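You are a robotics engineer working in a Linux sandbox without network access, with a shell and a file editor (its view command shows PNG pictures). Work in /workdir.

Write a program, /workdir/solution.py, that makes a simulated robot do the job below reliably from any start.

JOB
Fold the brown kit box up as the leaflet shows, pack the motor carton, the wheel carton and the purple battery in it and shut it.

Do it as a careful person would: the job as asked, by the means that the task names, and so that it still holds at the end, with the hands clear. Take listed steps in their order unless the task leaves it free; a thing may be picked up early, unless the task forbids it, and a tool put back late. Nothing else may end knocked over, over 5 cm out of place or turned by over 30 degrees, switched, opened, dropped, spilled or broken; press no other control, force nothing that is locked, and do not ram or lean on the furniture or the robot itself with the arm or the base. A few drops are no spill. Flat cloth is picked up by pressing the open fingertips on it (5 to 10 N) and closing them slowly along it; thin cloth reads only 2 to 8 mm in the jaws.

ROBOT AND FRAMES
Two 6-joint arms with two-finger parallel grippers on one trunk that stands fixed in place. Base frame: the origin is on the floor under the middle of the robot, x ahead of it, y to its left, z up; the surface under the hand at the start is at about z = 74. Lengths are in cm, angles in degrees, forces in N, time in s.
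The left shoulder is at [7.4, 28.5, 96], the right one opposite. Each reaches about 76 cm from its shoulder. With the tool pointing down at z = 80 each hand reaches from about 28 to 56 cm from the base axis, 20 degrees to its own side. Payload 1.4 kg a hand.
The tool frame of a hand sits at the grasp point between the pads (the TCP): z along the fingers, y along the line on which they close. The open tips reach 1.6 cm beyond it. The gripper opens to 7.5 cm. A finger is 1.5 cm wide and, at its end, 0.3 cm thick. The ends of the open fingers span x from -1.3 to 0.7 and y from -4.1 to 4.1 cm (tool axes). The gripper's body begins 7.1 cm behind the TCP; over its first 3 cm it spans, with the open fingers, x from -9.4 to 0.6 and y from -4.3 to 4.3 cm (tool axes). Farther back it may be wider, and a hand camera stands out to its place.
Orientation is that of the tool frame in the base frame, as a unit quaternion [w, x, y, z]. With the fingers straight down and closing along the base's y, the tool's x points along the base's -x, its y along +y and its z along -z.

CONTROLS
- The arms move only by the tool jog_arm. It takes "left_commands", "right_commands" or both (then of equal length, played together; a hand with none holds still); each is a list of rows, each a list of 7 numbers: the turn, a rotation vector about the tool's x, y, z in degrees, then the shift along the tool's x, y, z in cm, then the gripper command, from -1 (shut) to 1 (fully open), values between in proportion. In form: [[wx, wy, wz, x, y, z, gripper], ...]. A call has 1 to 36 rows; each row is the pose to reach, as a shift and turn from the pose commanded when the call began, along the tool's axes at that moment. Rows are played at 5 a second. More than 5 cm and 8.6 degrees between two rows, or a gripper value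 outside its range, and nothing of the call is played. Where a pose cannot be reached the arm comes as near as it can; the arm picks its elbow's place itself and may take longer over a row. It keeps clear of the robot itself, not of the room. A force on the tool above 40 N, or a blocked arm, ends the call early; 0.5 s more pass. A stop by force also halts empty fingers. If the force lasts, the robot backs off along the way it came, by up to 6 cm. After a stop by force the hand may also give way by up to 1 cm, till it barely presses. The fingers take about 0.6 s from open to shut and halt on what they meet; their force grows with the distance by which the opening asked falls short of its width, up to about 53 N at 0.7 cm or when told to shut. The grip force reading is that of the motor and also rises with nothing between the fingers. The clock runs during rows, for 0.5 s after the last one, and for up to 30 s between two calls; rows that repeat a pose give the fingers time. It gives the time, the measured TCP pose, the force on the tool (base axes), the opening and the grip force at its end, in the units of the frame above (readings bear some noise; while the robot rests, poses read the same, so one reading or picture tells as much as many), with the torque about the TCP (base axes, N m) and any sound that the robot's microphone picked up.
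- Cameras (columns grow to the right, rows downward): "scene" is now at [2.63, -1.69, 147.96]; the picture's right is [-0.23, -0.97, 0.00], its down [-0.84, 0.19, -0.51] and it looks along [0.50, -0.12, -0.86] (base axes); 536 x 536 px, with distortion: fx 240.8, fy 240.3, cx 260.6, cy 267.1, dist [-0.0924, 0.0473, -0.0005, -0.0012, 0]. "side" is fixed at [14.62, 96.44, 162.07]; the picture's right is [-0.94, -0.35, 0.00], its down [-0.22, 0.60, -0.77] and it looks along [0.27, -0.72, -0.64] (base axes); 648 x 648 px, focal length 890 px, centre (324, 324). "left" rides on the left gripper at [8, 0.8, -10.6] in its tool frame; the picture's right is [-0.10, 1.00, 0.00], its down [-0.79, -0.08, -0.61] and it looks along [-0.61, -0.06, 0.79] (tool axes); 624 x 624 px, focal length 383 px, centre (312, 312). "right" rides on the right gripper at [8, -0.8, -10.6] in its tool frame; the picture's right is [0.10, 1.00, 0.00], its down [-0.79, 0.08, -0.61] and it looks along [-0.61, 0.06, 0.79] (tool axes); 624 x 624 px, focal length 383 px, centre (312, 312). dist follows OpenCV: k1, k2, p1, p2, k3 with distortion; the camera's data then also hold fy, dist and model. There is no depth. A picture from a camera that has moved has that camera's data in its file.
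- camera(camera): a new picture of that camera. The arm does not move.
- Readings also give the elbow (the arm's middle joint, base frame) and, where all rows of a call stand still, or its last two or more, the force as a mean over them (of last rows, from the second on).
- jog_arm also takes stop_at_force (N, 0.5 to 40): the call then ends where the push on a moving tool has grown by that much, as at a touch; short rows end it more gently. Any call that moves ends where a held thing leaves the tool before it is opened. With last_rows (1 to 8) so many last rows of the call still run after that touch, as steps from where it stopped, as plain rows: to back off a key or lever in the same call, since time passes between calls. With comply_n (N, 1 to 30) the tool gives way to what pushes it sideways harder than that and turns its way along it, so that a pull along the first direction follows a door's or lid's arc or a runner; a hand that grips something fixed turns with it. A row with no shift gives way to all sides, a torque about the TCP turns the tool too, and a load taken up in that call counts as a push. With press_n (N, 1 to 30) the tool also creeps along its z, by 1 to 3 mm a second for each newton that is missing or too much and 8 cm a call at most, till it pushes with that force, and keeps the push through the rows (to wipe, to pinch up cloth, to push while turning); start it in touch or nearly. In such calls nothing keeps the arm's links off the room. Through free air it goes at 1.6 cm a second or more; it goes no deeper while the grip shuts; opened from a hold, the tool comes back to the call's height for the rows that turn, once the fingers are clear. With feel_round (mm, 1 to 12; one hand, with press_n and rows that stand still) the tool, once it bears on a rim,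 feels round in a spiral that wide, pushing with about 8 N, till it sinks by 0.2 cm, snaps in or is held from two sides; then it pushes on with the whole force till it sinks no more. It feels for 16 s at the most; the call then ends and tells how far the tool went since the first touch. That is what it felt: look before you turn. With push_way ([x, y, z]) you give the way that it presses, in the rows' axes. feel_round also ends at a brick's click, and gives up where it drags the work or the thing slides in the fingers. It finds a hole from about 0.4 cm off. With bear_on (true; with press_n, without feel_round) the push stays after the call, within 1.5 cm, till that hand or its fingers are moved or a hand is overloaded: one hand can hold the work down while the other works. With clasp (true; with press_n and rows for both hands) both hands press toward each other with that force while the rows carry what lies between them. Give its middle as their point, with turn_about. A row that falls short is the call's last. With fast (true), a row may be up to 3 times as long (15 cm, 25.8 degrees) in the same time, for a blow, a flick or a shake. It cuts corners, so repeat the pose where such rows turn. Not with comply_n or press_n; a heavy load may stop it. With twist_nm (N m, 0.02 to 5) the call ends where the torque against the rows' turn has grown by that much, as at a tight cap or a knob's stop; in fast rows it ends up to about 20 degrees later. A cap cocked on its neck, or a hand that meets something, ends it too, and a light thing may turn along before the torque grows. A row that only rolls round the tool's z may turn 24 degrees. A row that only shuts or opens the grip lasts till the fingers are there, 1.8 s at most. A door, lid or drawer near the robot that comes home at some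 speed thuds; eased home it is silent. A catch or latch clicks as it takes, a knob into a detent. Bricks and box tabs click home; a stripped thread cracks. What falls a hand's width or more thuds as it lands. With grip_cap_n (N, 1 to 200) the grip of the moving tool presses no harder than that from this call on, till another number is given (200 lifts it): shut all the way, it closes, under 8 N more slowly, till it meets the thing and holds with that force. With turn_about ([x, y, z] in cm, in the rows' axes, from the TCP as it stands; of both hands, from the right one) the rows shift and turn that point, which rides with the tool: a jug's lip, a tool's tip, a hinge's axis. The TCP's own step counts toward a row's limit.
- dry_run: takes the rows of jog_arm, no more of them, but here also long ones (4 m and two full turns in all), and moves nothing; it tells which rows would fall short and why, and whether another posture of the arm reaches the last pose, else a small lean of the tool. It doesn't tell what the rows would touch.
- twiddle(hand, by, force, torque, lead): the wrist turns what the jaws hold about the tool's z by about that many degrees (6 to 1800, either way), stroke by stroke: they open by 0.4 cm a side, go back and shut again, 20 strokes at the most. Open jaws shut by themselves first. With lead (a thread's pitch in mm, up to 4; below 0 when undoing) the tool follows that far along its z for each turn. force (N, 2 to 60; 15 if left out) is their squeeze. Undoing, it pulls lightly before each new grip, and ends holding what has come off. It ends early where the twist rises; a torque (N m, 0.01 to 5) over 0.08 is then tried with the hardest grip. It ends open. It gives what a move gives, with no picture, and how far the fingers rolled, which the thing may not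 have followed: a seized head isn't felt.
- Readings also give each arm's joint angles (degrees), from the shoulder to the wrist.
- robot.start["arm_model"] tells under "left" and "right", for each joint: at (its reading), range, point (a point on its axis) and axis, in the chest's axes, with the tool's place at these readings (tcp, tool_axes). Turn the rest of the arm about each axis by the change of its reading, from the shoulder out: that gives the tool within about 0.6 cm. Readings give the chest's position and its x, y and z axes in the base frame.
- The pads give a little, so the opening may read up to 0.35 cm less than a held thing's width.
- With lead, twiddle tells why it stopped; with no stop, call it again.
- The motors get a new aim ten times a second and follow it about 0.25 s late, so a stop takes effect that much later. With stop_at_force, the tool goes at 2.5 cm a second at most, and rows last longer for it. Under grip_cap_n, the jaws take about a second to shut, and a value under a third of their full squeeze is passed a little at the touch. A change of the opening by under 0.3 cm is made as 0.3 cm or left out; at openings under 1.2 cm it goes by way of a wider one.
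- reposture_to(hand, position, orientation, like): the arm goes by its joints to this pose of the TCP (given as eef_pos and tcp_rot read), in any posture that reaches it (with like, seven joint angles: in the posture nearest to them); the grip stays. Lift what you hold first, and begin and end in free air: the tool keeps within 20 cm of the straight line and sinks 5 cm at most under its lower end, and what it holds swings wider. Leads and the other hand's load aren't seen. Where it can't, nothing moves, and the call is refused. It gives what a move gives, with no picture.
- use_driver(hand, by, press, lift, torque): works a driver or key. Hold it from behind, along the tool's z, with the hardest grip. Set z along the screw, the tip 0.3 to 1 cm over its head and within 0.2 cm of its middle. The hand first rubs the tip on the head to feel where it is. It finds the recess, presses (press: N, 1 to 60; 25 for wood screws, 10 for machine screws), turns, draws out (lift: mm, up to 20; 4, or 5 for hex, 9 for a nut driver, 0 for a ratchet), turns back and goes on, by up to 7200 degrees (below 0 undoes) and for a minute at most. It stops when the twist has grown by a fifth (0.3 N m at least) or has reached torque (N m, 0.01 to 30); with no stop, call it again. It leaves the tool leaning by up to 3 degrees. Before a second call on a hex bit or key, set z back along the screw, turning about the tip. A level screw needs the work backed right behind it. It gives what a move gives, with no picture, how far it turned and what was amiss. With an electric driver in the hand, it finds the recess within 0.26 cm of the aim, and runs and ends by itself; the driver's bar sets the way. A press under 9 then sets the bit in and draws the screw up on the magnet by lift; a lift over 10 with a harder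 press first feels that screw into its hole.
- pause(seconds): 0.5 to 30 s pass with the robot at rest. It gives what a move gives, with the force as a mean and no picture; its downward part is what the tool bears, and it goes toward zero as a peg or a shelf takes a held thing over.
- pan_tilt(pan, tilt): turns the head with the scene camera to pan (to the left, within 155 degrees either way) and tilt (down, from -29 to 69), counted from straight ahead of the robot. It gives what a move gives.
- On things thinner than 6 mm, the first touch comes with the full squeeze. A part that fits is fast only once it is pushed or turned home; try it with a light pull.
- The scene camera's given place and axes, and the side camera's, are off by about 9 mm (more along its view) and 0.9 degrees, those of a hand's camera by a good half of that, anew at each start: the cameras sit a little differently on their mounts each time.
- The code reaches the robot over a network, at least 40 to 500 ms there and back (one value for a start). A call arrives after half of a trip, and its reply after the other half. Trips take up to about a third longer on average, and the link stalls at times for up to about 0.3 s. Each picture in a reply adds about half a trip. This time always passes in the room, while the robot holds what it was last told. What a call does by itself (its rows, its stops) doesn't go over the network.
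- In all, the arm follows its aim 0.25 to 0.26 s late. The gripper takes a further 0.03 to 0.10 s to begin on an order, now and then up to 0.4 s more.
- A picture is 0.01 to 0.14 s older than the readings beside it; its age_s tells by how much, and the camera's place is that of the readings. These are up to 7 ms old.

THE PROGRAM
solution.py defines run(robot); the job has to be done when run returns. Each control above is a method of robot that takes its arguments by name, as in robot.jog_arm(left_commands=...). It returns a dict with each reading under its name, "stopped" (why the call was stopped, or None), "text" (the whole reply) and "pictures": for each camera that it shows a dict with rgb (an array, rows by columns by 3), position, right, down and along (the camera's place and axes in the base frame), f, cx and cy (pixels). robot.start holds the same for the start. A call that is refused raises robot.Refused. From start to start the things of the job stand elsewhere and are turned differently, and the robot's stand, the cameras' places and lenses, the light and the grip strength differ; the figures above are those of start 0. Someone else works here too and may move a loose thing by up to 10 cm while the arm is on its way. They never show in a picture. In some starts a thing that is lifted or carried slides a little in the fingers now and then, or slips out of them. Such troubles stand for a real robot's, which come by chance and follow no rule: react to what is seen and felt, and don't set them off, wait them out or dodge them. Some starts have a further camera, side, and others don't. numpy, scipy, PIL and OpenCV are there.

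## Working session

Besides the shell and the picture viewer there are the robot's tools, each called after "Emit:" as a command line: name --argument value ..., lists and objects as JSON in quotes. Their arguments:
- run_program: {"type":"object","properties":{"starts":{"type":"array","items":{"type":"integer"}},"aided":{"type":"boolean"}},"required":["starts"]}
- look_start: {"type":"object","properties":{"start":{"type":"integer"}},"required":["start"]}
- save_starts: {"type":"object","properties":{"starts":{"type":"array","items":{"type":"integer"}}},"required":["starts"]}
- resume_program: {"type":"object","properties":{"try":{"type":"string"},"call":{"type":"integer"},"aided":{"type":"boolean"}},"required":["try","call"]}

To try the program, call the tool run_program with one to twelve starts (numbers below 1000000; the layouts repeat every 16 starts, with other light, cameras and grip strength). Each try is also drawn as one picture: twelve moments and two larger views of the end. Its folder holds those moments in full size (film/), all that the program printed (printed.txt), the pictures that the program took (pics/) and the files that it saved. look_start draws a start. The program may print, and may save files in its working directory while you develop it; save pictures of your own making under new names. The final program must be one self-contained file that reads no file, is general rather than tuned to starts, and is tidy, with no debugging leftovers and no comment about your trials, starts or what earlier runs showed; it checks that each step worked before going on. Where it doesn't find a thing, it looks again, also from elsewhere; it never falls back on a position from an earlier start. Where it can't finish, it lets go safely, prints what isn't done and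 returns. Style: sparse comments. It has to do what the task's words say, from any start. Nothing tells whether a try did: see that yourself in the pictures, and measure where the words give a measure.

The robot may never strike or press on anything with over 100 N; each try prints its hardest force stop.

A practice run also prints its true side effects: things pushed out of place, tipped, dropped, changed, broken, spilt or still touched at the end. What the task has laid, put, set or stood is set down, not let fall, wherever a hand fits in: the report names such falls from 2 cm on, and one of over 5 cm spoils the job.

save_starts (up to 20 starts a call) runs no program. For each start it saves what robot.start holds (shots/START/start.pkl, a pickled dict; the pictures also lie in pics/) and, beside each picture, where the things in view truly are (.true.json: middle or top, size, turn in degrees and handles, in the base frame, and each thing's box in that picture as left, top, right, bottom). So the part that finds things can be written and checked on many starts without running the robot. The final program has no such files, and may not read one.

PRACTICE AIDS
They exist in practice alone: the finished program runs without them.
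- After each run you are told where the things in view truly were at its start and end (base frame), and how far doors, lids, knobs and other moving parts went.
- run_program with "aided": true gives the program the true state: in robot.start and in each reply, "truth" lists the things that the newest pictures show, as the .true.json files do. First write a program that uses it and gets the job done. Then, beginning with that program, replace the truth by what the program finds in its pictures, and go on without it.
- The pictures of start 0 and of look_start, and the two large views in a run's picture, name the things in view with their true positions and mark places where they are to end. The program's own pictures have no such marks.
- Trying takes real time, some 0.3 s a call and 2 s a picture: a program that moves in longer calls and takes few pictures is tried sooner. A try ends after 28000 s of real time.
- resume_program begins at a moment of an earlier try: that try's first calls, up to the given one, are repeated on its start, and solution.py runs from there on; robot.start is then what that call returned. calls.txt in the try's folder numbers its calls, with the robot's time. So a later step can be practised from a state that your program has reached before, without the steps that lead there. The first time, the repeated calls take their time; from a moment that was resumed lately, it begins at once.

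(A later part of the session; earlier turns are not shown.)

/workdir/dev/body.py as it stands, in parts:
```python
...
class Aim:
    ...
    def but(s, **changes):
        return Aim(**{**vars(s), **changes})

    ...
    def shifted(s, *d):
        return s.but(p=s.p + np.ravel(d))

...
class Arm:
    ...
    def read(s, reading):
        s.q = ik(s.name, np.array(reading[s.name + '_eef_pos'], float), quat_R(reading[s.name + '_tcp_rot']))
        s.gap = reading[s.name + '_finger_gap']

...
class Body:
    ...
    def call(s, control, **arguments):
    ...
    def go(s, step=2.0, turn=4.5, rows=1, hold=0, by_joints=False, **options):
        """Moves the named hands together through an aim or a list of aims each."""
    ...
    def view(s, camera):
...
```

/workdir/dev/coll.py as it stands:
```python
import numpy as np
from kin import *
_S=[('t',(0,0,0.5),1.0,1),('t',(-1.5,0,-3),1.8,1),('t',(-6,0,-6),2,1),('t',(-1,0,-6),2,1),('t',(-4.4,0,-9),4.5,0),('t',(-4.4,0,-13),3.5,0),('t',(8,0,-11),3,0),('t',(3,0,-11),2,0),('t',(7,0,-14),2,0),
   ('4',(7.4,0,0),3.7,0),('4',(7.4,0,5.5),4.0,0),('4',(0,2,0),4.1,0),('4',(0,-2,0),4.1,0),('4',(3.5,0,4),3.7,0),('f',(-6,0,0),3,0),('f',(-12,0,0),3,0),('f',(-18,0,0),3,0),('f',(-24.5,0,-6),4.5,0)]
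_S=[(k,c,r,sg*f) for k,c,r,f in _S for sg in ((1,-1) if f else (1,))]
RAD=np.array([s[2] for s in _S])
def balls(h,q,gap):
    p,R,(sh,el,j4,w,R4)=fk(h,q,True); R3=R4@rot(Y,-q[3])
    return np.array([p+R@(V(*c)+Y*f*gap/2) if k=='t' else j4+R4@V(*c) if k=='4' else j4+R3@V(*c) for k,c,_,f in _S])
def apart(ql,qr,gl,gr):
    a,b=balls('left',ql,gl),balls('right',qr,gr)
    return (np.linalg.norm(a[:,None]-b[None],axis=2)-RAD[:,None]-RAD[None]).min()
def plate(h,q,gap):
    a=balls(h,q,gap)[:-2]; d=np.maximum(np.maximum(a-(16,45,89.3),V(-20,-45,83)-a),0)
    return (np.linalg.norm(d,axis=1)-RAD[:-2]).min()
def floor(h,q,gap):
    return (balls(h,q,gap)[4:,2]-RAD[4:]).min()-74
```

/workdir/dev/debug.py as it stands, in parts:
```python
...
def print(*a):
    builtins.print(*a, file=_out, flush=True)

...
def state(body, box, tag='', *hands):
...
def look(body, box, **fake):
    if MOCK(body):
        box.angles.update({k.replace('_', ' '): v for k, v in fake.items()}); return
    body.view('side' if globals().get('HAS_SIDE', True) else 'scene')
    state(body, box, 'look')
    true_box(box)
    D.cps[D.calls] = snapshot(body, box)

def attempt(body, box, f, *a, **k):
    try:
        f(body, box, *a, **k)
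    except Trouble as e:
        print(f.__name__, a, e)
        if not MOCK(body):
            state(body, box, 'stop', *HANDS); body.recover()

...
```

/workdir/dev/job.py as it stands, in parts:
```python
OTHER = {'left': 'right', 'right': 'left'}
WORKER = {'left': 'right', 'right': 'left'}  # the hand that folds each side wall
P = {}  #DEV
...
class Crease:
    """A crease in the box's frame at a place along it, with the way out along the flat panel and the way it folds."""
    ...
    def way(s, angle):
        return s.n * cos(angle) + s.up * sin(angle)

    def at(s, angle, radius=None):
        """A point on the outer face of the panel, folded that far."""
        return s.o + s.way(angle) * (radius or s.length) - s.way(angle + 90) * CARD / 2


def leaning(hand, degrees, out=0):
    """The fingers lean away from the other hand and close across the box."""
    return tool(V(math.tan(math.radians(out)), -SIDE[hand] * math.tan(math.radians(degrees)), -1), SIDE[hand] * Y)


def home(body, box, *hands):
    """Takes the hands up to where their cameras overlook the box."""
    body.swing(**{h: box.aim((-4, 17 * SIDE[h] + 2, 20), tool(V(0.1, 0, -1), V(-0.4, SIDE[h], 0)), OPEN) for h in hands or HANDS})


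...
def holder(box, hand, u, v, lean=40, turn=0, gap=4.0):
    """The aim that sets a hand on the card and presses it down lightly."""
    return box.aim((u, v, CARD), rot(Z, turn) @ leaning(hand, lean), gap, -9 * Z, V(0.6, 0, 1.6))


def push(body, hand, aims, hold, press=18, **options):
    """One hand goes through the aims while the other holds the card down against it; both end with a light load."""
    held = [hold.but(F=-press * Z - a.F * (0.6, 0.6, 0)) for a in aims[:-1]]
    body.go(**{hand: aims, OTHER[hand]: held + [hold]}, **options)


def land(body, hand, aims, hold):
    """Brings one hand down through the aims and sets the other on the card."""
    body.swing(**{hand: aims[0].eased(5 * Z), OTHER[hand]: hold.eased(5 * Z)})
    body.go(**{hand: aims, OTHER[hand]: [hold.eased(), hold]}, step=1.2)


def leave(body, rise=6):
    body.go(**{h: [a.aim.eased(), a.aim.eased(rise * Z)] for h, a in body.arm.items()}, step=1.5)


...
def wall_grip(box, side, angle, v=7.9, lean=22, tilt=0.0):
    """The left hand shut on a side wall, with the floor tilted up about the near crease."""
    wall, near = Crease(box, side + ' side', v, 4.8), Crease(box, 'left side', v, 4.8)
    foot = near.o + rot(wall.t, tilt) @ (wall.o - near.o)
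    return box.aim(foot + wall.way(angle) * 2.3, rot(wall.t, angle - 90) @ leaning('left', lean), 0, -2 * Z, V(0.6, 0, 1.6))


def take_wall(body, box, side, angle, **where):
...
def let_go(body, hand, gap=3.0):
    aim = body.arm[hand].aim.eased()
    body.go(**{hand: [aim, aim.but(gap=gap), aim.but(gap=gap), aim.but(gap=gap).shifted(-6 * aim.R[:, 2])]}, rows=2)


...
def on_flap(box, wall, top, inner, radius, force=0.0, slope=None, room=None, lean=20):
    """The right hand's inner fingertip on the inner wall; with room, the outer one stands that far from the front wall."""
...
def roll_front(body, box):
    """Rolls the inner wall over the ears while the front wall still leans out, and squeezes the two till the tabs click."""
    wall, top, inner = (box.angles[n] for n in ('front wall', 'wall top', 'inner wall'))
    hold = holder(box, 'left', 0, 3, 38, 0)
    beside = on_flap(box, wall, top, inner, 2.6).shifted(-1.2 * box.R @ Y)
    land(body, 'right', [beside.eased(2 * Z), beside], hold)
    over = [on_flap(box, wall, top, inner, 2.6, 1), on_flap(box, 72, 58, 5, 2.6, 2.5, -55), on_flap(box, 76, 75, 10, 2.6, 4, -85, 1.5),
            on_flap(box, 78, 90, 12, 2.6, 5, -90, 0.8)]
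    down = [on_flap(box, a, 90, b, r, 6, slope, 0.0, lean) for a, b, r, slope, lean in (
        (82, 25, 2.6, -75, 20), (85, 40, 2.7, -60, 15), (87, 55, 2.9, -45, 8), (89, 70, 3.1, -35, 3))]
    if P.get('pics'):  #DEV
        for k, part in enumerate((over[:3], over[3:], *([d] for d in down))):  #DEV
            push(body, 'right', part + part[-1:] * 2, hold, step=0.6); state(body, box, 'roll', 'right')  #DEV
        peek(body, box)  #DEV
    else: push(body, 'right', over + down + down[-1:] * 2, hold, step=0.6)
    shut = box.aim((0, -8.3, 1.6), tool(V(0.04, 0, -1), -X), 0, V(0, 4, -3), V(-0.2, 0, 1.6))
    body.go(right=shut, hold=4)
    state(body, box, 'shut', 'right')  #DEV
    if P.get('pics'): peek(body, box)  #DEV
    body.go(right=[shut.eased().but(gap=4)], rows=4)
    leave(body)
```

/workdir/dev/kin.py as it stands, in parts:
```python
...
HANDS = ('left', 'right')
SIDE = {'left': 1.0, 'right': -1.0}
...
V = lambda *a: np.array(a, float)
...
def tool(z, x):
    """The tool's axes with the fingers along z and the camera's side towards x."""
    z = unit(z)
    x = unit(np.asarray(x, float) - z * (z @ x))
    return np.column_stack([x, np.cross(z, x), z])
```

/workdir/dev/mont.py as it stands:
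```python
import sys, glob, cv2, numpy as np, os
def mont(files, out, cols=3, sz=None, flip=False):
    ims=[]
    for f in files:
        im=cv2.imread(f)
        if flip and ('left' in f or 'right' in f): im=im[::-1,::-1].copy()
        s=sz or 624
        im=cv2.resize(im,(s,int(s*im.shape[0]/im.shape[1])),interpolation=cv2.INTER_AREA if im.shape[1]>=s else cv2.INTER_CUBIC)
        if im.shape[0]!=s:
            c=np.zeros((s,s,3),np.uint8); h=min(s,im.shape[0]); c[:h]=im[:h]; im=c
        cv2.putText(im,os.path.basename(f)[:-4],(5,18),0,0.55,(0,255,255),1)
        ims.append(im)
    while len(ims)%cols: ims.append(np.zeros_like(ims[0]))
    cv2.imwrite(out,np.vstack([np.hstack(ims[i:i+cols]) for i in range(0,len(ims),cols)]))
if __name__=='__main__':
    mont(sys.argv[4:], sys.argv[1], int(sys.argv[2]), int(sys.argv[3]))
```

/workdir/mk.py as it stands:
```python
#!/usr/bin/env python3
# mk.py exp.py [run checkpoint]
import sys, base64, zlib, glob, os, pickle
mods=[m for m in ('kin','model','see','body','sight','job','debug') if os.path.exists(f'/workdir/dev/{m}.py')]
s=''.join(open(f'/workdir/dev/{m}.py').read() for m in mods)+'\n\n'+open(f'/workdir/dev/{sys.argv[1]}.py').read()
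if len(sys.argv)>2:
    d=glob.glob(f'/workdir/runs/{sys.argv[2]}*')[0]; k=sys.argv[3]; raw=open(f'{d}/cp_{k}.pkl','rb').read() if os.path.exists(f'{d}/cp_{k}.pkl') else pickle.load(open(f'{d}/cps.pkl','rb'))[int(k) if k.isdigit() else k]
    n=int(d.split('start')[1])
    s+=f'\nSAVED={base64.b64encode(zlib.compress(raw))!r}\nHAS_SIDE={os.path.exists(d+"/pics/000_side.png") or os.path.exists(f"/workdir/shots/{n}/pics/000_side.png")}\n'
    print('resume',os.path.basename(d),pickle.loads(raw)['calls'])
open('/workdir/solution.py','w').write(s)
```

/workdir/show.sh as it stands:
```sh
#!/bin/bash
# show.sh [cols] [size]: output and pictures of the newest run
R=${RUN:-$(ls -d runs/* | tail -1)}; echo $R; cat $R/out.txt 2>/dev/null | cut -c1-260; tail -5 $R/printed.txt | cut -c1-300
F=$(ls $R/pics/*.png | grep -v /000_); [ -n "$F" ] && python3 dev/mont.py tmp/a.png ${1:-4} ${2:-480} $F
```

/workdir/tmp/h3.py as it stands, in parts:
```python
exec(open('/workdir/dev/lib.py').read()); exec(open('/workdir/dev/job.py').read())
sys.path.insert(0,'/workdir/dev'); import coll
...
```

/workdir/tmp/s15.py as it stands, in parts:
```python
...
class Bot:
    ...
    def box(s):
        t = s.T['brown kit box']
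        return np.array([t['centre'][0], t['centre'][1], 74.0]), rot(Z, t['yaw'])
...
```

View /workdir/tmp/a.png

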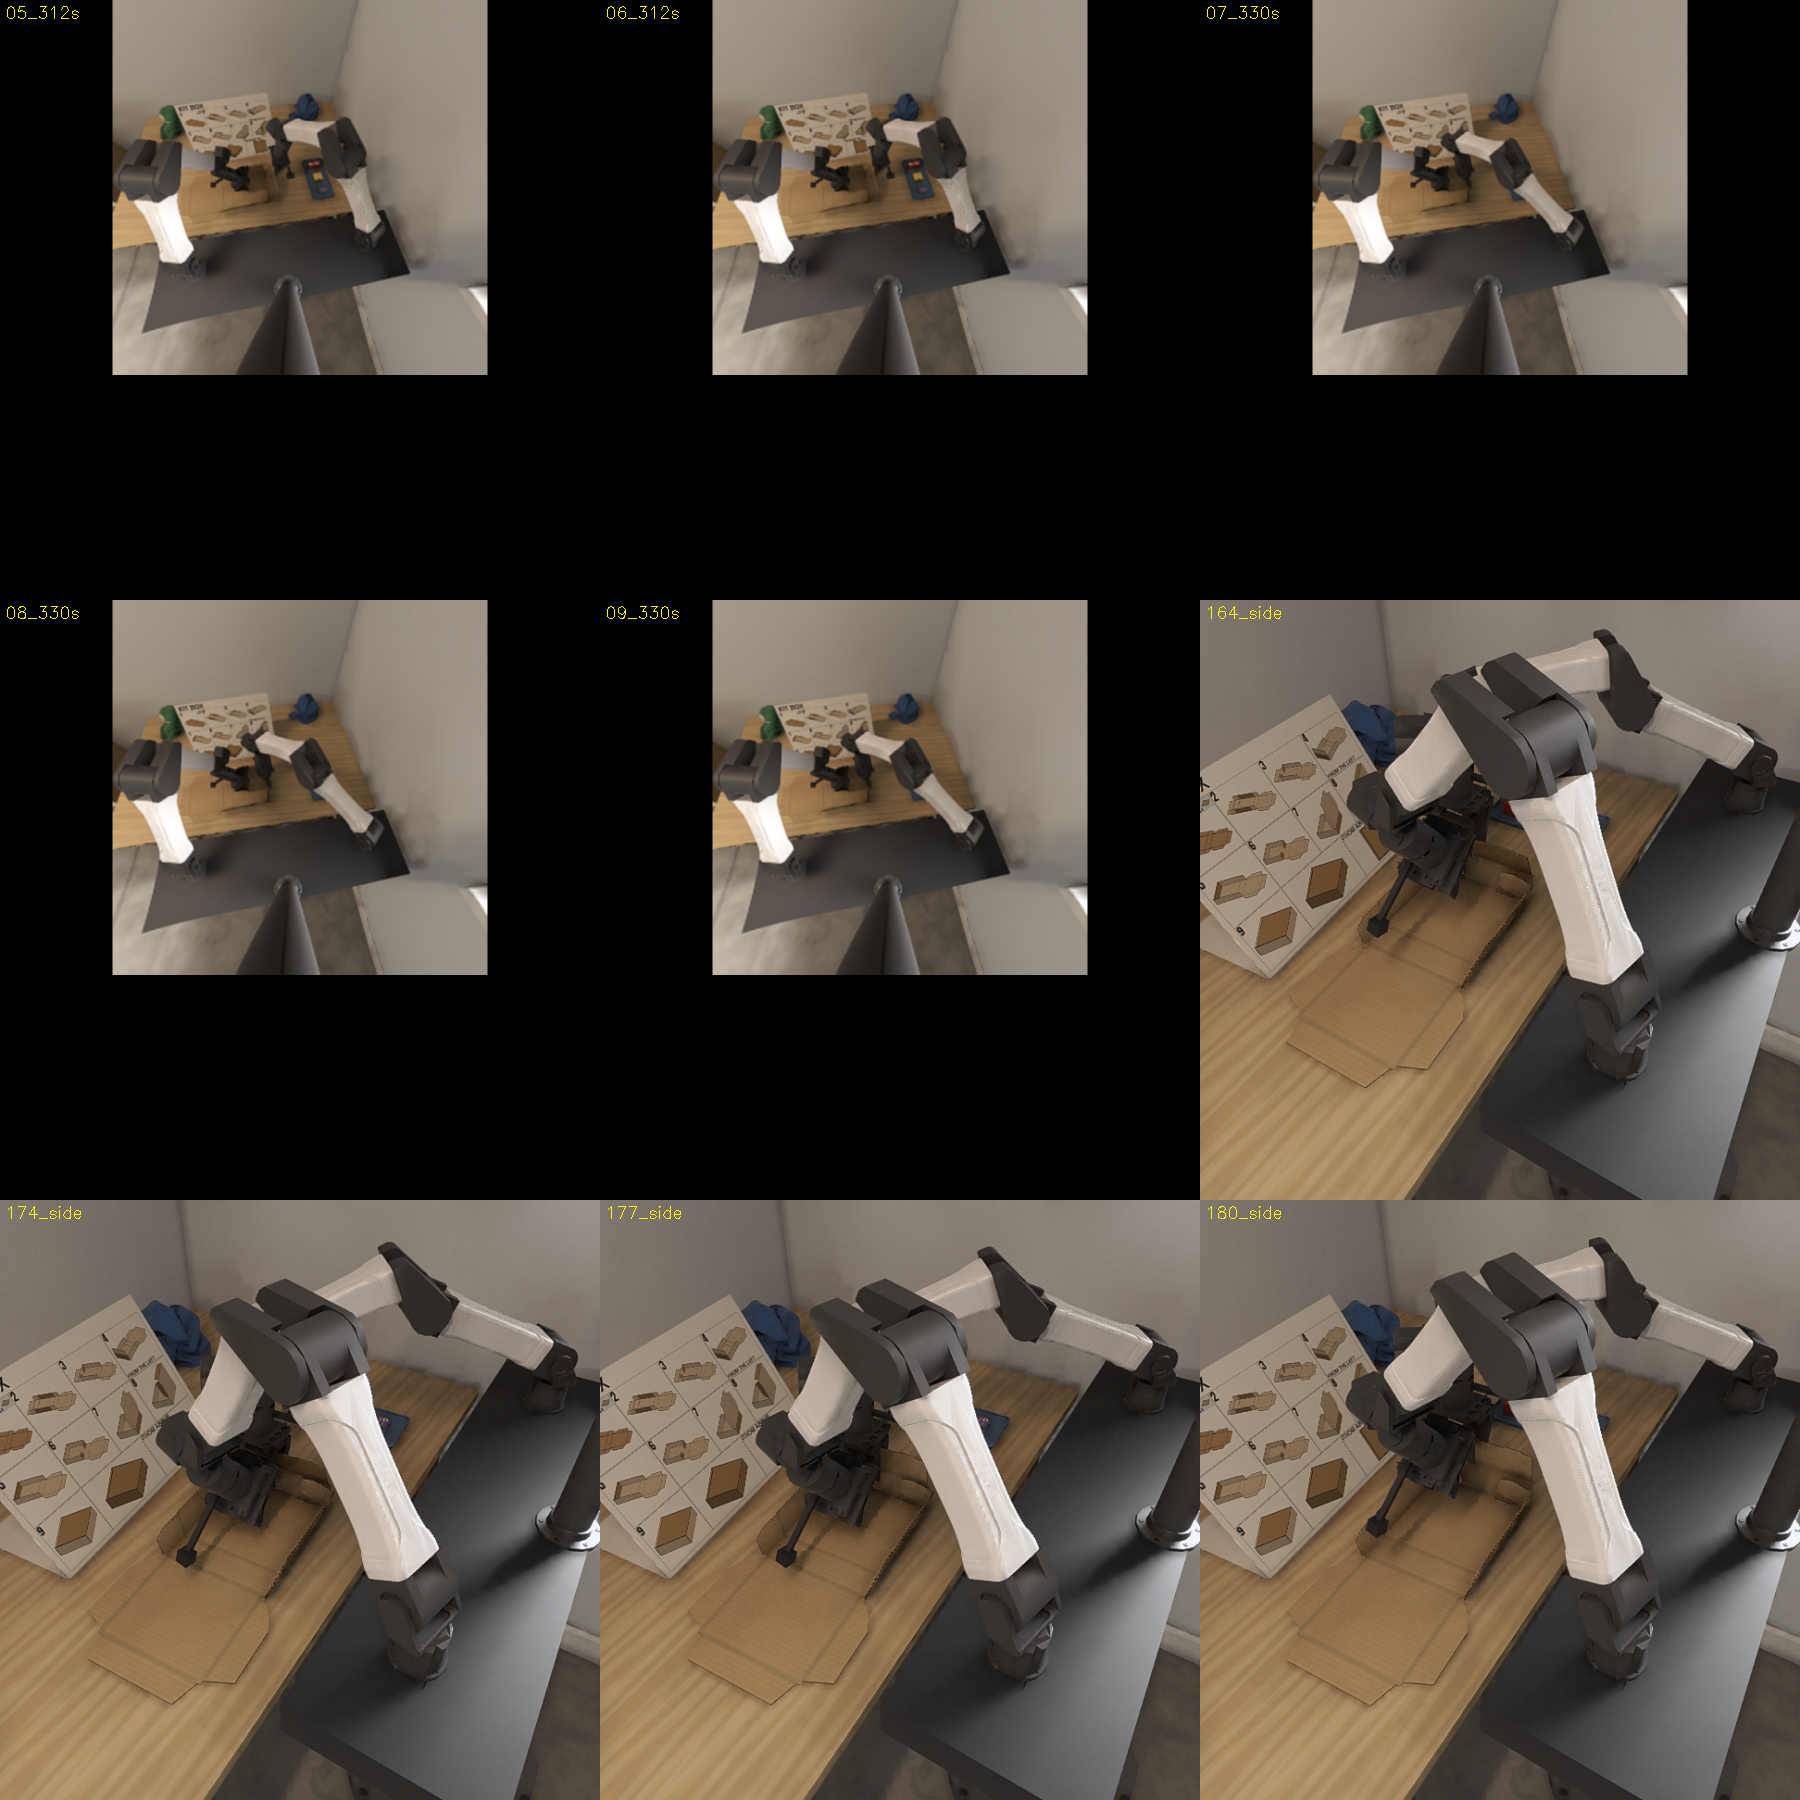

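```bash
cd /workdir && cat runs/078*/out.txt | cut -c1-220; cat runs/079*/out.txt | cut -c1-220; python3 - <<'E'
import pickle
c=pickle.load(open('runs/078_start11/cps.pkl','rb'))
S=pickle.loads(c[121]); print(S['box']['place'], S['T']['brown kit box'])
E
```

```text
[110 290s] roll: box 0.0 0.0 0.1 y0 t0 | IW 4 WT 5 FW 88 RFE 92 LFE 91 RS 79 LS 74 RBE -2 LBE -4 | r 0.5,-8.5,8.4 e 0.5,1.0,0.5 F -0,2,-1 g 0.0/40
[111 293s] roll: box 0.0 0.0 0.1 y0 t0 | IW 13 WT 20 FW 97 RFE 137 LFE 119 RS 77 LS 72 RBE -2 LBE -4 | r 0.5,-5.6,8.2 e 0.5,1.1,0.7 F -0,2,-5 g 4.5/0
[112 296s] roll: box 0.0 0.0 0.1 y0 t0 | IW 13 WT 49 FW 98 RFE 134 LFE 124 LS 72 RS 76 RBE -2 LBE -4 | r 0.5,-4.7,6.4 e 0.5,0.9,0.9 F -0,-0,-7 g 4.9/1
[113 298s] roll: box 0.0 0.0 0.1 y0 t0 | IW 12 WT 56 FW 97 RFE 128 LFE 128 LS 75 RS 75 LBE -4 RBE -2 | r 0.6,-4.9,6.0 e 0.6,0.6,1.7 F -0,-1,-12 g 4.6/1
[114 301s] roll: box 0.0 0.0 0.1 y0 t0 | IW 14 WT 63 FW 96 RFE 131 LFE 131 LS 79 RS 79 LBE -4 RBE -2 | r 0.5,-4.9,5.6 e 0.5,1.0,2.5 F 0,-3,-11 g 3.6/2
[115 301s] peek: box 0.0 0.0 0.1 y0 t0 | IW 14 WT 63 FW 96 RFE 131 LFE 131 LS 79 RS 79 LBE -4 RBE -2
[116 302s] near: box 0.0 0.0 0.1 y0 t0 | IW 10 WT 72 FW 94 RFE 133 LFE 133 LS 82 RS 82 LBE -4 RBE -2 | r 0.7,-6.2,5.4 e 0.7,2.1,3.8 F 1,-1,-11 g 2.0/2
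[117 304s] shut: box 0.0 0.0 0.1 y0 t0 | IW 8 WT 74 FW 94 RFE 131 LFE 132 LS 83 RS 83 LBE -4 RBE -2 | r 0.8,-6.2,5.4 e 0.8,2.1,3.8 F 1,-1,-12 g 0.0/39
[118 304s] peek: box 0.0 0.0 0.1 y0 t0 | IW 8 WT 74 FW 94 RFE 131 LFE 132 LS 83 RS 83 LBE -4 RBE -2
[121 308s] look: box -0.1 0.2 0.1 y0 t0 | IW 1 WT 46 FW 61 RFE 92 LFE 91 RS 80 LS 74 RBE -2 LBE -4
[74 208s] sweep: box 0.0 0.0 0.1 y0 t0 | RS 79 LS 74 LFE -4 RBE -2 RFE -4 LBE -4 | r -5.9,-3.3,1.5 e 0.3,-0.8,-0.5 F -1,1,-0 g 2.4/0
[77 211s] look: box 0.0 0.0 0.1 y0 t0 | RS 79 LS 70 RBE -2 LFE -4 RFE -4 LBE -4
[80 222s] sweep: box 0.0 0.0 0.1 y0 t0 | RS 121 LS 69 RBE -5 LFE -4 RFE -6 LBE -4 | l 7.5,2.8,3.0 e 1.3,0.3,0.9 F 2,-3,-7 g 2.4/1
[83 226s] look: box 0.0 0.0 0.1 y0 t0 | LS 69 RS 82 LFE -4 RBE -5 LBE -4 RFE -6
[86 237s] sweep: box 0.0 0.0 0.1 y0 t0 | RS 82 LS 74 LFE -4 RBE -4 RFE -6 LBE -4 | r -5.9,-3.0,1.8 e 0.2,-0.5,-0.3 F -1,0,1 g 2.5/0
[89 241s] look: box 0.0 0.0 0.1 y0 t0 | RS 82 LS 68 RBE -4 LFE -4 RFE -6 LBE -4
[92 252s] sweep: box 0.0 0.1 0.1 y0 t0 | RS 119 LS 68 RBE -5 LFE -4 RFE -9 LBE -4 | l 7.6,2.9,3.0 e 1.4,0.4,1.0 F 1,-3,-6 g 2.4/1
[95 256s] look: box 0.0 0.1 0.1 y0 t0 | LS 68 RS 84 LFE -4 RBE -5 LBE -4 RFE -9
[41.8 10.9  2. ] {'name': 'brown kit box', 'centre': [41.8, 10.9, 74.1], 'size': [18.3, 17.3, 0.3], 'yaw': 2.0, 'tilt': 0, 'foot_top_z': [74.0, 74.3]}
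```

```bash
cd /workdir && python3 - <<'E'
import re
s=open('dev/job.py').read()
s=s.replace("""for k, part in enumerate((over[:3], over[3:], *([d] for d in down))):  #DEV""","""for k, part in enumerate([d] for d in over + down):  #DEV""")
s=s.replace("beside = on_flap(box, wall, top, inner, 2.6).shifted(-1.2 * box.R @ Y)","beside = on_flap(box, wall, top, inner, 2.6).shifted(-2 * box.R @ Y)")
open('dev/job.py','w').write(s)
E
cat > dev/e41.py <<'E'
def exp(body, box):
    P.update(pics=1)
    leave(body, 5); look(body, box)
    attempt(body, box, roll_front); look(body, box)
    home(body, box); body.view('left'); body.view('right')
E
./mk.py e41 078 121 && python3 dev/mock.py 11
```

```text
resume 078_start11 121
mock ok 35
```

Emit:
resume_program --try "078_start11" --call 121 --aided true

```text
start 11: the program ran to its end; ended at 343 s after 21 calls; force stops 0; side effects: none; picture: runs/081_start11/film.png
truly, at the start (base frame, cm): brown kit box middle [38.7, 5.2, 74.1], turned 9.0 degrees; motor carton middle [48.6, -21.8, 75.9], turned -85.0 degrees; brown kit box inside top [38.7, 5.4, 74.3], turned 9.0 degrees; wheel carton middle [41.2, -22.2, 75.6], turned -85.0 degrees; purple battery middle [33.7, -22.6, 75.2], turned -90.0 degrees; blue parts tray middle [41.2, -22.2, 74.6], turned -87.0 degrees; brown kit box inner wall middle [41.3, -11.1, 74.1], turned to 0.0 degrees (shut 90.0, open 0.0); brown kit box left side middle [27.3, 3.4, 74.1], turned to 0.0 degrees (shut 90.0, open 0.0); brown kit box left front ear middle [29.0, -7.7, 74.1], turned to -0.0 degrees (shut 90.0, open 0.0); brown kit box wall top middle [40.9, -8.4, 74.1], turned to -0.0 degrees (shut 90.0, open 0.0); brown kit box front wall middle [40.4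, -5.7, 74.1], turned to -0.0 degrees (shut 90.0, open 0.0); brown kit box left back ear middle [25.6, 14.3, 74.1], turned to 0.0 degrees (shut 90.0, open 0.0); brown kit box back wall middle [37.0, 16.2, 74.1], turned to -0.0 degrees (shut 90.0, open 0.0); brown kit box right front ear middle [51.9, -4.1, 74.1], turned to -0.0 degrees (shut 90.0, open 0.0); brown kit box left lid wing middle [24.9, 25.3, 74.1], turned to 0.0 degrees (shut 90.0, open 0.0); brown kit box right side middle [50.1, 7.0, 74.1], turned to 0.0 degrees (shut 90.0, open 0.0)
truly, at the end (base frame, cm): brown kit box middle [41.5, 15.6, 74.1], turned 0.0 degrees; motor carton middle [48.6, -21.8, 75.9], turned -85.0 degrees; brown kit box inside top [41.5, 15.8, 74.3], turned 0.0 degrees; wheel carton middle [41.2, -22.2, 75.6], turned -85.0 degrees; purple battery middle [33.7, -22.6, 75.2], turned -90.0 degrees; brown kit box inner wall middle [41.5, 4.8, 81.1], turned to 1.5 degrees (shut 90.0, open 0.0); brown kit box wall top middle [41.6, 4.3, 78.4], turned to 43.8 degrees (shut 90.0, open 0.0); brown kit box left front ear middle [34.5, 7.3, 77.3], turned to 90.5 degrees (shut 90.0, open 0.0); brown kit box front wall middle [41.5, 5.6, 76.1], turned to 55.3 degrees (shut 90.0, open 0.0); brown kit box left back ear middle [31.4, 26.5, 76.4], turned to -3.5 degrees (shut 90.0, open 0.0); brown kit box right front ear middle [48.2, 7.4, 77.0], turned to 91.8 degrees (shut 90.0, open 0.0); brown kit box lid middle [41.3, 37.2, 74.1], turned to -0.0 degrees (shut 90.0, open 0.0); brown kit box back wall middle [41.4, 26.7, 74.1], turned to 0.0 degrees (shut 90.0, open 0.0); brown kit box left lid wing middle [30.7, 37.5, 74.2], turned to 1.2 degrees (shut 90.0, open 0.0); brown kit box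 right back ear middle [51.0, 26.7, 76.5], turned to -1.5 degrees (shut 90.0, open 0.0); brown kit box left side middle [31.6, 15.5, 76.5], turned to 73.9 degrees (shut 90.0, open 0.0)
truly, parts that move: brown kit box inner wall turns from 90 (shut) to 0 (open) degrees: 0 at the start, 0 to 10.5 on the way, 1.5 at the end; brown kit box left side turns from 90 (shut) to 0 (open) degrees: 0 at the start, 0 to 84.7 on the way, 73.9 at the end; brown kit box left front ear turns from 90 (shut) to 0 (open) degrees: -0 at the start, -0 to 120.6 on the way, 90.5 at the end; brown kit box wall top turns from 90 (shut) to 0 (open) degrees: -0 at the start, -0 to 76.5 on the way, 43.8 at the end; brown kit box front wall turns from 90 (shut) to 0 (open) degrees: -0 at the start, -0 to 92.5 on the way, 55.3 at the end; brown kit box left back ear turns from 90 (shut) to 0 (open) degrees: 0 at the start, -3.5 to 0 on the way, -3.5 at the end; brown kit box back wall turns from 90 (shut) to 0 (open) degrees: -0 at the start, -0 to 0.1 on the way, 0 at the end; brown kit box right front ear turns from 90 (shut) to 0 (open) degrees: -0 at the start, -0 to 128.1 on the way, 91.8 at the end
```

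```bash
cd /workdir && ./show.sh 3 600
```

```text
runs/081_start11
[123 310s] look: box 0.1 -0.0 0.1 y0 t0 | IW 1 WT 44 FW 55 RFE 92 LFE 91 RS 80 LS 74 RBE -2 LBE -4 LLW 1
[126 316s] roll: box 0.0 0.0 0.1 y0 t0 | IW 1 WT 44 FW 57 RFE 92 LFE 91 LS 74 RS 80 LBE -4 RBE -2 LLW 1 | r 0.4,-10.7,7.7 e 0.4,0.3,0.3 F 0,1,-2 g 0.0/36
[127 319s] roll: box 0.0 0.0 0.1 y0 t0 | IW 1 WT 50 FW 78 RFE 92 LFE 91 LS 74 RS 80 LBE -4 RBE -2 LLW 1 | r 0.2,-7.8,7.0 e 0.2,0.1,-0.2 F -1,1,-2 g 0.0/36
[128 322s] roll: box 0.0 0.0 0.1 y0 t0 | WT 65 IW 5 FW 88 RFE 100 LFE 107 LS 77 RS 81 LBE -4 RBE -2 LLW 1 | r 0.0,-6.4,6.0 e 0.0,0.4,-0.1 F 0,-1,-3 g 5.0/1
[129 324s] roll: box 0.0 0.0 0.1 y0 t0 | WT 69 IW 6 FW 90 RFE 105 LFE 113 LS 79 RS 82 LBE -4 RBE -2 LLW 1 | r 0.0,-6.1,5.7 e 0.0,0.3,0.6 F 0,0,-6 g 4.4/1
[130 327s] roll: box 0.0 0.0 0.1 y0 t0 | WT 73 IW 8 FW 92 RFE 110 LFE 120 LS 83 RS 85 LBE -4 RBE -2 LLW 1 | r -0.1,-5.6,5.3 e -0.1,0.5,1.0 F 1,2,-8 g 3.3/1
[131 329s] roll: box 0.0 0.0 0.1 y0 t0 | WT 74 IW 10 FW 92 RFE 110 LFE 120 LS 84 RS 85 LBE -4 RBE -2 LLW 1 | r -0.2,-5.8,5.2 e -0.2,0.3,1.6 F 1,5,-12 g 3.2/9
[132 331s] roll: box 0.0 0.0 0.1 y0 t0 | WT 75 IW 10 FW 91 RFE 111 LFE 121 LS 85 RS 86 LBE -4 RBE -2 LLW 1 | r -0.2,-6.1,5.2 e -0.2,0.2,2.4 F 1,7,-12 g 2.8/10
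[133 334s] roll: box 0.0 0.0 0.1 y0 t0 | WT 76 IW 6 FW 92 LFE 120 RFE 128 LS 85 RS 85 LBE -4 RBE -2 LLW 1 | r -0.3,-6.4,5.2 e -0.3,0.4,3.0 F 1,7,-14 g 2.0/0
[134 334s] peek: box 0.0 0.0 0.1 y0 t0 | WT 76 IW 6 FW 92 LFE 120 RFE 128 LS 85 RS 85 LBE -4 RBE -2 LLW 1
[135 336s] shut: box 0.0 0.0 0.1 y0 t0 | IW 5 WT 76 FW 92 RFE 120 LFE 120 LS 84 RS 84 LBE -4 RBE -2 LLW 1 | r -0.0,-6.5,5.3 e -0.0,1.8,3.7 F 1,4,-13 g 0.0/41
[136 336s] peek: box 0.0 0.0 0.1 y0 t0 | IW 5 WT 76 FW 92 RFE 120 LFE 120 LS 84 RS 84 LBE -4 RBE -2 LLW 1
[139 339s] look: box 0.3 3.1 0.1 y0 t0 | IW 2 WT 48 FW 66 RFE 92 LFE 91 RS 80 LS 74 RBE -2 LBE -4 LLW 1
```

```bash
cd /workdir && cat > dev/e42.py <<'E'
def exp(body, box):
    home(body, box); look(body, box)
    for top, secs in ((115, 1), (115, 30), (115, 1), (115, 1), (115, 90), (140, 30)):
        take_wall(body, box, 'right', 85)
        body.go(left=[wall_grip(box, 'right', a).but(F=-6 * Z) for a in np.linspace(95, top, 4)], hold=2)
        for k in range(math.ceil(secs / 30)): body.call('pause', seconds=min(secs, 30))
        state(body, box, f'held {secs}')
        body.go(left=[wall_grip(box, 'right', a) for a in (110, 95, 85)], rows=2)
        let_go(body, 'left', 4)
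        look(body, box)
E
./mk.py e42 072 71 && python3 dev/mock.py 11
```

```text
resume 072_start11 71
mock ok 93
```

Emit:
resume_program --try "072_start11" --call 71 --aided true

```text
start 11: the program ran to its end; ended at 449 s after 58 calls; force stops 0; side effects: none; picture: runs/082_start11/film.png
truly, at the start (base frame, cm): brown kit box middle [38.7, 5.2, 74.1], turned 9.0 degrees; motor carton middle [48.6, -21.8, 75.9], turned -85.0 degrees; brown kit box inside top [38.7, 5.4, 74.3], turned 9.0 degrees; wheel carton middle [41.2, -22.2, 75.6], turned -85.0 degrees; purple battery middle [33.7, -22.6, 75.2], turned -90.0 degrees; blue parts tray middle [41.2, -22.2, 74.6], turned -87.0 degrees; brown kit box inner wall middle [41.3, -11.1, 74.1], turned to 0.0 degrees (shut 90.0, open 0.0); brown kit box left side middle [27.3, 3.4, 74.1], turned to 0.0 degrees (shut 90.0, open 0.0); brown kit box left front ear middle [29.0, -7.7, 74.1], turned to -0.0 degrees (shut 90.0, open 0.0); brown kit box wall top middle [40.9, -8.4, 74.1], turned to -0.0 degrees (shut 90.0, open 0.0); brown kit box front wall middle [40.4, -5.7, 74.1], turned to -0.0 degrees (shut 90.0, open 0.0); brown kit box left back ear middle [25.6, 14.3, 74.1], turned to 0.0 degrees (shut 90.0, open 0.0); brown kit box back wall middle [37.0, 16.2, 74.1], turned to -0.0 degrees (shut 90.0, open 0.0); brown kit box right front ear middle [51.9, -4.1, 74.1], turned to -0.0 degrees (shut 90.0, open 0.0); brown kit box left lid wing middle [24.9, 25.3, 74.1], turned to 0.0 degrees (shut 90.0, open 0.0); brown kit box right side middle [50.1, 7.0, 74.1], turned to 0.0 degrees (shut 90.0, open 0.0)
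truly, at the end (base frame, cm): brown kit box middle [43.7, 9.3, 74.2], turned -1.0 degrees; motor carton middle [48.6, -21.8, 75.9], turned -85.0 degrees; brown kit box inside top [43.7, 9.5, 74.3], turned -1.0 degrees; wheel carton middle [41.2, -22.2, 75.6], turned -85.0 degrees; purple battery middle [33.7, -22.6, 75.2], turned -90.0 degrees; brown kit box right back ear middle [53.4, 20.2, 76.5], turned to -1.5 degrees (shut 90.0, open 0.0); brown kit box right side middle [53.2, 9.2, 76.5], turned to 82.1 degrees (shut 90.0, open 0.0); brown kit box back wall middle [43.8, 20.4, 74.2], turned to -0.0 degrees (shut 90.0, open 0.0); brown kit box right lid wing middle [54.5, 31.1, 74.2], turned to 0.3 degrees (shut 90.0, open 0.0); box leaflet middle [69.7, 18.1, 87.3], turned -85.0 degrees; brown kit box lid middle [44.0, 30.9, 74.1], turned to 0.0 degrees (shut 90.0, open 0.0); brown kit box left front ear middle [33.5, -1.8, 76.4], turned to -3.5 degrees (shut 90.0, open 0.0); brown kit box left back ear middle [33.8, 20.4, 76.4], turned to -3.4 degrees (shut 90.0, open 0.0); brown kit box wall top middle [43.5, -4.5, 74.2], turned to -0.0 degrees (shut 90.0, open 0.0); brown kit box inner wall middle [43.5, -7.2, 74.2], turned to -0.0 degrees (shut 90.0, open 0.0); brown kit box right front ear middle [53.3, -2.0, 76.5], turned to -4.2 degrees (shut 90.0, open 0.0)
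truly, parts that move: brown kit box inner wall turns from 90 (shut) to 0 (open) degrees: 0 at the start, 0 to 0 on the way, -0 at the end; brown kit box left side turns from 90 (shut) to 0 (open) degrees: 0 at the start, 0 to 73.9 on the way, 72.9 at the end; brown kit box left front ear turns from 90 (shut) to 0 (open) degrees: -0 at the start, -3.7 to -0 on the way, -3.5 at the end; brown kit box wall top turns from 90 (shut) to 0 (open) degrees: -0 at the start, -0 to -0 on the way, -0 at the end; brown kit box front wall turns from 90 (shut) to 0 (open) degrees: -0 at the start, -0 to 0.1 on the way, 0 at the end; brown kit box left back ear turns from 90 (shut) to 0 (open) degrees: 0 at the start, -3.6 to 0 on the way, -3.4 at the end; brown kit box back wall turns from 90 (shut) to 0 (open) degrees: -0 at the start, -0.1 to 0.5 on the way, -0 at the end; brown kit box right front ear turns from 90 (shut) to 0 (open) degrees: -0 at the start, -9.7 to -0 on the way, -4.2 at the end
```

```bash
cd /workdir && ./show.sh 3 600
```

```text
runs/082_start11
[73 201s] look: box 0.0 0.0 0.2 y0 t0 | LFE -4 LBE -4 LLW 1 RFE -4 RBE -2 LS 74
[77 209s] pinched: box 0.0 0.0 0.2 y-1 t0 | RBE -1 RS 85 RFE -4 LBE -4 LFE -4 LS 74 | l 9.1,7.9,2.3 e -0.2,-0.0,-0.2 F -0,0,-1 g 0.2/53
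[79 213s] held 1: box 0.0 0.1 0.2 y-1 t0 | RBE -1 RS 114 LBE -4 LS 74 RFE -4 LFE -4
[82 219s] look: box 0.4 -0.3 0.2 y-1 t0 | RS 79 LFE -4 LBE -4
[86 225s] pinched: box -0.1 0.0 0.1 y0 t0 | RS 84 RFE -4 LBE -4 LFE -4 LS 74 | l 9.0,7.7,2.3 e -0.4,-0.2,-0.2 F 0,0,-1 g 0.2/53
[88 258s] held 30: box -0.2 0.2 0.1 y-1 t0 | RS 114 LBE -4 RFE -4 LS 73 LFE -4
[91 263s] look: box 0.5 -0.1 0.2 y0 t0 | RS 79 LFE -4 LBE -4
[95 270s] pinched: box -0.1 0.0 0.1 y0 t0 | RS 84 RFE -4 LBE -4 LFE -4 LS 73 | l 9.0,7.8,2.3 e -0.4,-0.1,-0.1 F 0,0,-1 g 0.2/53
[97 274s] held 1: box -0.2 0.0 0.2 y-1 t0 | RS 114 LBE -4 RFE -4 LS 73 LFE -4
[100 279s] look: box 0.5 -0.2 0.2 y-1 t0 | RS 79 LFE -4 LBE -4
[104 285s] pinched: box 0.0 0.1 0.1 y0 t0 | RS 84 RFE -4 LBE -4 LFE -4 LS 73 | l 9.1,7.6,2.5 e -0.2,-0.3,0.1 F 0,1,-2 g 0.2/53
[106 290s] held 1: box -0.2 0.2 0.2 y-1 t0 | RS 114 LBE -4 RFE -4 LS 73 LFE -4
[109 295s] look: box 0.6 0.2 0.2 y-1 t0 | RS 79 LFE -4 LBE -4 RFE -4
[113 301s] pinched: box 0.0 0.0 0.1 y0 t0 | RS 84 RFE -4 LBE -4 LFE -4 LS 73 | l 8.9,7.8,2.0 e -0.4,-0.1,-0.5 F -0,0,-1 g 0.2/53
[117 396s] held 90: box -0.5 0.3 0.1 y0 t0 | RS 114 LBE -4 RFE -4 LS 73 LFE -4
[120 401s] look: box 0.2 -0.2 0.2 y-1 t0 | RS 79 LFE -4 LBE -4
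[124 408s] pinched: box 0.0 0.1 0.2 y0 t0 | RS 85 RFE -4 LBE -4 LFE -4 LS 73 | l 9.1,7.6,2.5 e -0.2,-0.3,0.0 F 0,0,-1 g 0.2/53
[126 442s] held 30: box 0.2 0.3 0.1 y-1 t0 | RBE -12 RS 140 LBE -3 LS 73 RFE -10 LFE -4
[129 448s] look: box 0.6 0.2 0.2 y-1 t0 | RBE -2 RS 82 LFE -4 LBE -3 RFE -4
```

```bash
cd /workdir && cat > dev/e42.py <<'E'
def press_side(body, box, side, top, most):
    hand = 'right'
    c = Crease(box, side + ' side', -2, 4.8)
    R = leaning(hand, 15, 8)
    def aim(a, F):
        slope = max(90 - a, -75)
        return box.aim(c.at(a, 3.2), R, 0, c.way(180 - slope) * F, V(0, 0, 1.6)).shifted(-0.7 * (box.R @ c.way(a + 90)))
    hold = holder(box, 'left', 3, 6, 38, 0)
    first = box.angles[side + ' side']
    beside = aim(first, 0).shifted(box.R @ c.n)
    land(body, hand, [beside.shifted(2 * Z), beside], hold)
    push(body, hand, [aim(a, F) for a, F in ((first, 1), (90, 2), (105, 4), (120, 6), (130, 8), (130, 8))], hold, step=0.7); state(body, box, 'p', hand)
    for a in range(140, top + 1, 10):
        push(body, hand, [aim(a, np.interp(a, (130, 170), (8, most)))] * 3, hold, step=0.7); state(body, box, 'p', hand)
    body.go(right=[aim(a, 0) for a in (top - 10, 130, 110, 90)])
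    leave(body)

def exp(body, box):
    for top in (150, 160, 170):
        take_wall(body, box, 'right', 85)
        body.go(left=[wall_grip(box, 'right', a).but(F=-6 * Z) for a in np.linspace(95, top, 6)], hold=2)
        state(body, box, f'held {top}', 'left')
        body.go(left=[wall_grip(box, 'right', a) for a in (130, 110, 95, 90)], rows=2)
        let_go(body, 'left', 4)
        look(body, box)
        if box.angles['right side'] > 88: break
    home(body, box)
    attempt(body, box, press_side, 'left', 170, 18); look(body, box)
E
./mk.py e42 082 129 && python3 dev/mock.py 11
```

```text
resume 082_start11 129
["FAILED the left hand cannot reach [50.8 17.1 74.9] ['exp:1111', 'go:523', 'play:528']\n"] 24
```

```bash
cd /workdir && cat > dev/e42.py <<'E'
def press_side(body, box, side, top, most):
    hand = WORKER[side]; s = SIDE[hand]
    c = Crease(box, side + ' side', 2 * s, 4.8)
    R = tool(V(0.14 if s > 0 else 0.3, -s * 0.3, -1), s * Y)
    def aim(a, F):
        slope = max(90 - a, -75)
        return box.aim(c.at(a, 3.2), R, 0, c.way(180 - slope) * F, V(0, 0, 1.6)).shifted(-0.5 * (box.R @ c.way(a + 90)))
    hold = holder(box, OTHER[hand], -4 * s, -6 * s, 38, 0)
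    first = box.angles[side + ' side']
    beside = aim(first, 0).shifted(1.5 * box.R @ c.n)
    land(body, hand, [beside.shifted(2 * Z), beside], hold)
    push(body, hand, [aim(a, F) for a, F in ((first, 1), (90, 2), (105, 4), (120, 6), (130, 8), (130, 8))], hold, step=0.7); state(body, box, 'p', hand)
    for a in range(140, top + 1, 10):
        push(body, hand, [aim(a, np.interp(a, (130, 170), (8, most)))] * 3, hold, step=0.7); state(body, box, 'p', hand)
    body.go(**{hand: [aim(a, 0) for a in (top - 10, 130, 110, 90)]})
    leave(body)

def exp(body, box):
    for side in HANDS:
        home(body, box)
        attempt(body, box, press_side, side, 170, 18); look(body, box)
E
./mk.py e42 082 129 && python3 dev/mock.py 11
```

```text
resume 082_start11 129
mock ok 53
  near press_side:1102:right arms/sent/plate/table/joint/endlag [  4.4   4.5  14.1   2.7  43.3 -16. ]
  near press_side:1104:right arms/sent/plate/table/joint/endlag [  2.8   3.1  14.5   2.7  50.3 -24.3]
```

Emit:
resume_program --try "082_start11" --call 129 --aided true

```text
start 11: the program ran to its end; ended at 501 s after 23 calls; force stops 0; side effects: none; picture: runs/083_start11/film.png
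truly, at the start (base frame, cm): brown kit box middle [38.7, 5.2, 74.1], turned 9.0 degrees; motor carton middle [48.6, -21.8, 75.9], turned -85.0 degrees; brown kit box inside top [38.7, 5.4, 74.3], turned 9.0 degrees; wheel carton middle [41.2, -22.2, 75.6], turned -85.0 degrees; purple battery middle [33.7, -22.6, 75.2], turned -90.0 degrees; blue parts tray middle [41.2, -22.2, 74.6], turned -87.0 degrees; brown kit box inner wall middle [41.3, -11.1, 74.1], turned to 0.0 degrees (shut 90.0, open 0.0); brown kit box left side middle [27.3, 3.4, 74.1], turned to 0.0 degrees (shut 90.0, open 0.0); brown kit box left front ear middle [29.0, -7.7, 74.1], turned to -0.0 degrees (shut 90.0, open 0.0); brown kit box wall top middle [40.9, -8.4, 74.1], turned to -0.0 degrees (shut 90.0, open 0.0); brown kit box front wall middle [40.4, -5.7, 74.1], turned to -0.0 degrees (shut 90.0, open 0.0); brown kit box left back ear middle [25.6, 14.3, 74.1], turned to 0.0 degrees (shut 90.0, open 0.0); brown kit box back wall middle [37.0, 16.2, 74.1], turned to -0.0 degrees (shut 90.0, open 0.0); brown kit box right front ear middle [51.9, -4.1, 74.1], turned to -0.0 degrees (shut 90.0, open 0.0); brown kit box left lid wing middle [24.9, 25.3, 74.1], turned to 0.0 degrees (shut 90.0, open 0.0); brown kit box right side middle [50.1, 7.0, 74.1], turned to 0.0 degrees (shut 90.0, open 0.0)
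truly, at the end (base frame, cm): brown kit box middle [39.4, 9.7, 74.1], turned 1.0 degrees; motor carton middle [48.6, -21.8, 75.9], turned -85.0 degrees; brown kit box inside top [39.4, 9.8, 74.3], turned 1.0 degrees; wheel carton middle [41.2, -22.2, 75.6], turned -85.0 degrees; purple battery middle [33.7, -22.6, 75.2], turned -90.0 degrees; brown kit box wall top middle [39.7, -4.1, 74.2], turned to -0.0 degrees (shut 90.0, open 0.0); brown kit box front wall middle [39.6, -1.4, 74.2], turned to 0.0 degrees (shut 90.0, open 0.0); brown kit box inner wall middle [39.8, -6.8, 74.2], turned to -0.0 degrees (shut 90.0, open 0.0); brown kit box right side middle [48.5, 9.9, 76.6], turned to 90.9 degrees (shut 90.0, open 0.0); brown kit box right back ear middle [49.6, 20.6, 76.6], turned to -29.2 degrees (shut 90.0, open 0.0); brown kit box left front ear middle [28.7, -1.2, 76.6], turned to -39.3 degrees (shut 90.0, open 0.0); brown kit box right front ear middle [50.4, -0.8, 76.6], turned to -33.7 degrees (shut 90.0, open 0.0); brown kit box back wall middle [39.1, 20.7, 74.2], turned to 0.0 degrees (shut 90.0, open 0.0); brown kit box left side middle [30.3, 9.4, 76.6], turned to 92.3 degrees (shut 90.0, open 0.0); brown kit box right lid wing middle [49.4, 31.9, 74.2], turned to 0.3 degrees (shut 90.0, open 0.0); box leaflet middle [69.7, 18.1, 87.3], turned -85.0 degrees
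truly, parts that move: brown kit box inner wall turns from 90 (shut) to 0 (open) degrees: 0 at the start, 0 to 0 on the way, -0 at the end; brown kit box left side turns from 90 (shut) to 0 (open) degrees: 0 at the start, 0 to 160.5 on the way, 92.3 at the end; brown kit box left front ear turns from 90 (shut) to 0 (open) degrees: -0 at the start, -76.9 to -0 on the way, -39.3 at the end; brown kit box wall top turns from 90 (shut) to 0 (open) degrees: -0 at the start, -0 to -0 on the way, -0 at the end; brown kit box front wall turns from 90 (shut) to 0 (open) degrees: -0 at the start, -0 to 0.1 on the way, 0 at the end; brown kit box left back ear turns from 90 (shut) to 0 (open) degrees: 0 at the start, -76.9 to 0 on the way, -39.4 at the end; brown kit box back wall turns from 90 (shut) to 0 (open) degrees: -0 at the start, -0.1 to 0.5 on the way, 0 at the end; brown kit box right front ear turns from 90 (shut) to 0 (open) degrees: -0 at the start, -64.2 to -0 on the way, -33.7 at the end
```

```bash
cd /workdir && ./show.sh 3 600
```

```text
runs/083_start11
[133 460s] p: box 0.0 0.0 0.1 y0 t0 | LS 136 RBE -2 RS 82 LFE -4 LBE -4 | r -7.3,-1.9,2.6 e 0.3,0.1,-0.4 F 6,-1,-6 g 0.0/41
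[134 462s] p: box 0.1 0.0 0.1 y0 t0 | LS 140 RBE -2 RS 82 LFE -12 LBE -12 | r -7.0,-1.8,2.4 e 0.1,0.2,-0.3 F 7,-0,-10 g 0.0/40
[135 464s] p: box 0.1 0.0 0.1 y0 t0 | LS 145 RBE -2 RS 82 LFE -23 LBE -23 | r -6.8,-1.8,2.3 e -0.1,0.2,-0.0 F 8,-0,-14 g 0.0/41
[136 467s] p: box 0.1 0.0 0.1 y0 t0 | LS 151 RBE -2 LFE -43 RS 82 LBE -43 | r -6.6,-1.6,2.1 e -0.2,0.4,0.2 F 7,0,-18 g 0.0/41
[137 469s] p: box 0.1 0.0 0.1 y0 t0 | LS 160 LFE -77 RBE -2 RS 82 LBE -77 | r -6.3,-1.5,1.6 e -0.2,0.5,0.3 F 7,0,-22 g 0.0/41
[140 474s] look: box 0.1 0.0 0.1 y0 t0 | LS 93 RBE -2 RS 82 LFE -39 LBE -39 RFE -4
[144 486s] p: box 0.0 0.0 0.1 y1 t0 | RS 138 LFE -39 LS 93 RBE -9 RFE -8 LBE -39 | l 7.1,2.3,2.4 e -0.4,0.3,-0.6 F -7,0,-3 g 0.0/39
[145 488s] p: box 0.0 0.0 0.1 y1 t0 | RS 143 LFE -39 LS 93 RBE -20 RFE -18 LBE -39 | l 7.1,2.2,2.3 e -0.1,0.2,-0.4 F -8,0,-6 g 0.0/39
[146 491s] p: box 0.0 0.0 0.1 y1 t0 | RS 146 LFE -39 LS 93 RBE -28 RFE -25 LBE -39 | l 6.9,2.2,2.1 e 0.2,0.2,-0.2 F -8,0,-9 g 0.0/39
[147 493s] p: box -0.1 -0.0 0.1 y1 t0 | RS 148 LFE -39 RBE -37 LS 93 RFE -34 LBE -39 | l 6.7,2.2,2.0 e 0.3,0.2,0.1 F -7,0,-13 g 0.0/39
   !! 148 stopped in row 9 (left hand): the arm was blocked (hand on something outside); the commanded pose is now the measured one
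press_side ('right', 170, 18) stopped in row 9 (left hand): the arm was blocked (hand on something outside); the commanded pose is now the measured one
[148 496s] stop: box -0.1 -0.0 0.1 y1 t0 | RS 155 RBE -64 LFE -39 LS 93 RFE -64 LBE -39 | l 6.3,2.4,1.4 e 0.0,0.0,-0.0 F -0,-0,0 g 0.0/39 | r -4.5,-5.6,0.5 e 0.0,0.0,0.0 F -0,0,-0 g 4.0/0
[152 501s] look: box -4.4 0.3 0.1 y2 t0 | RS 91 RBE -29 LFE -39 RFE -34 LS 92
```

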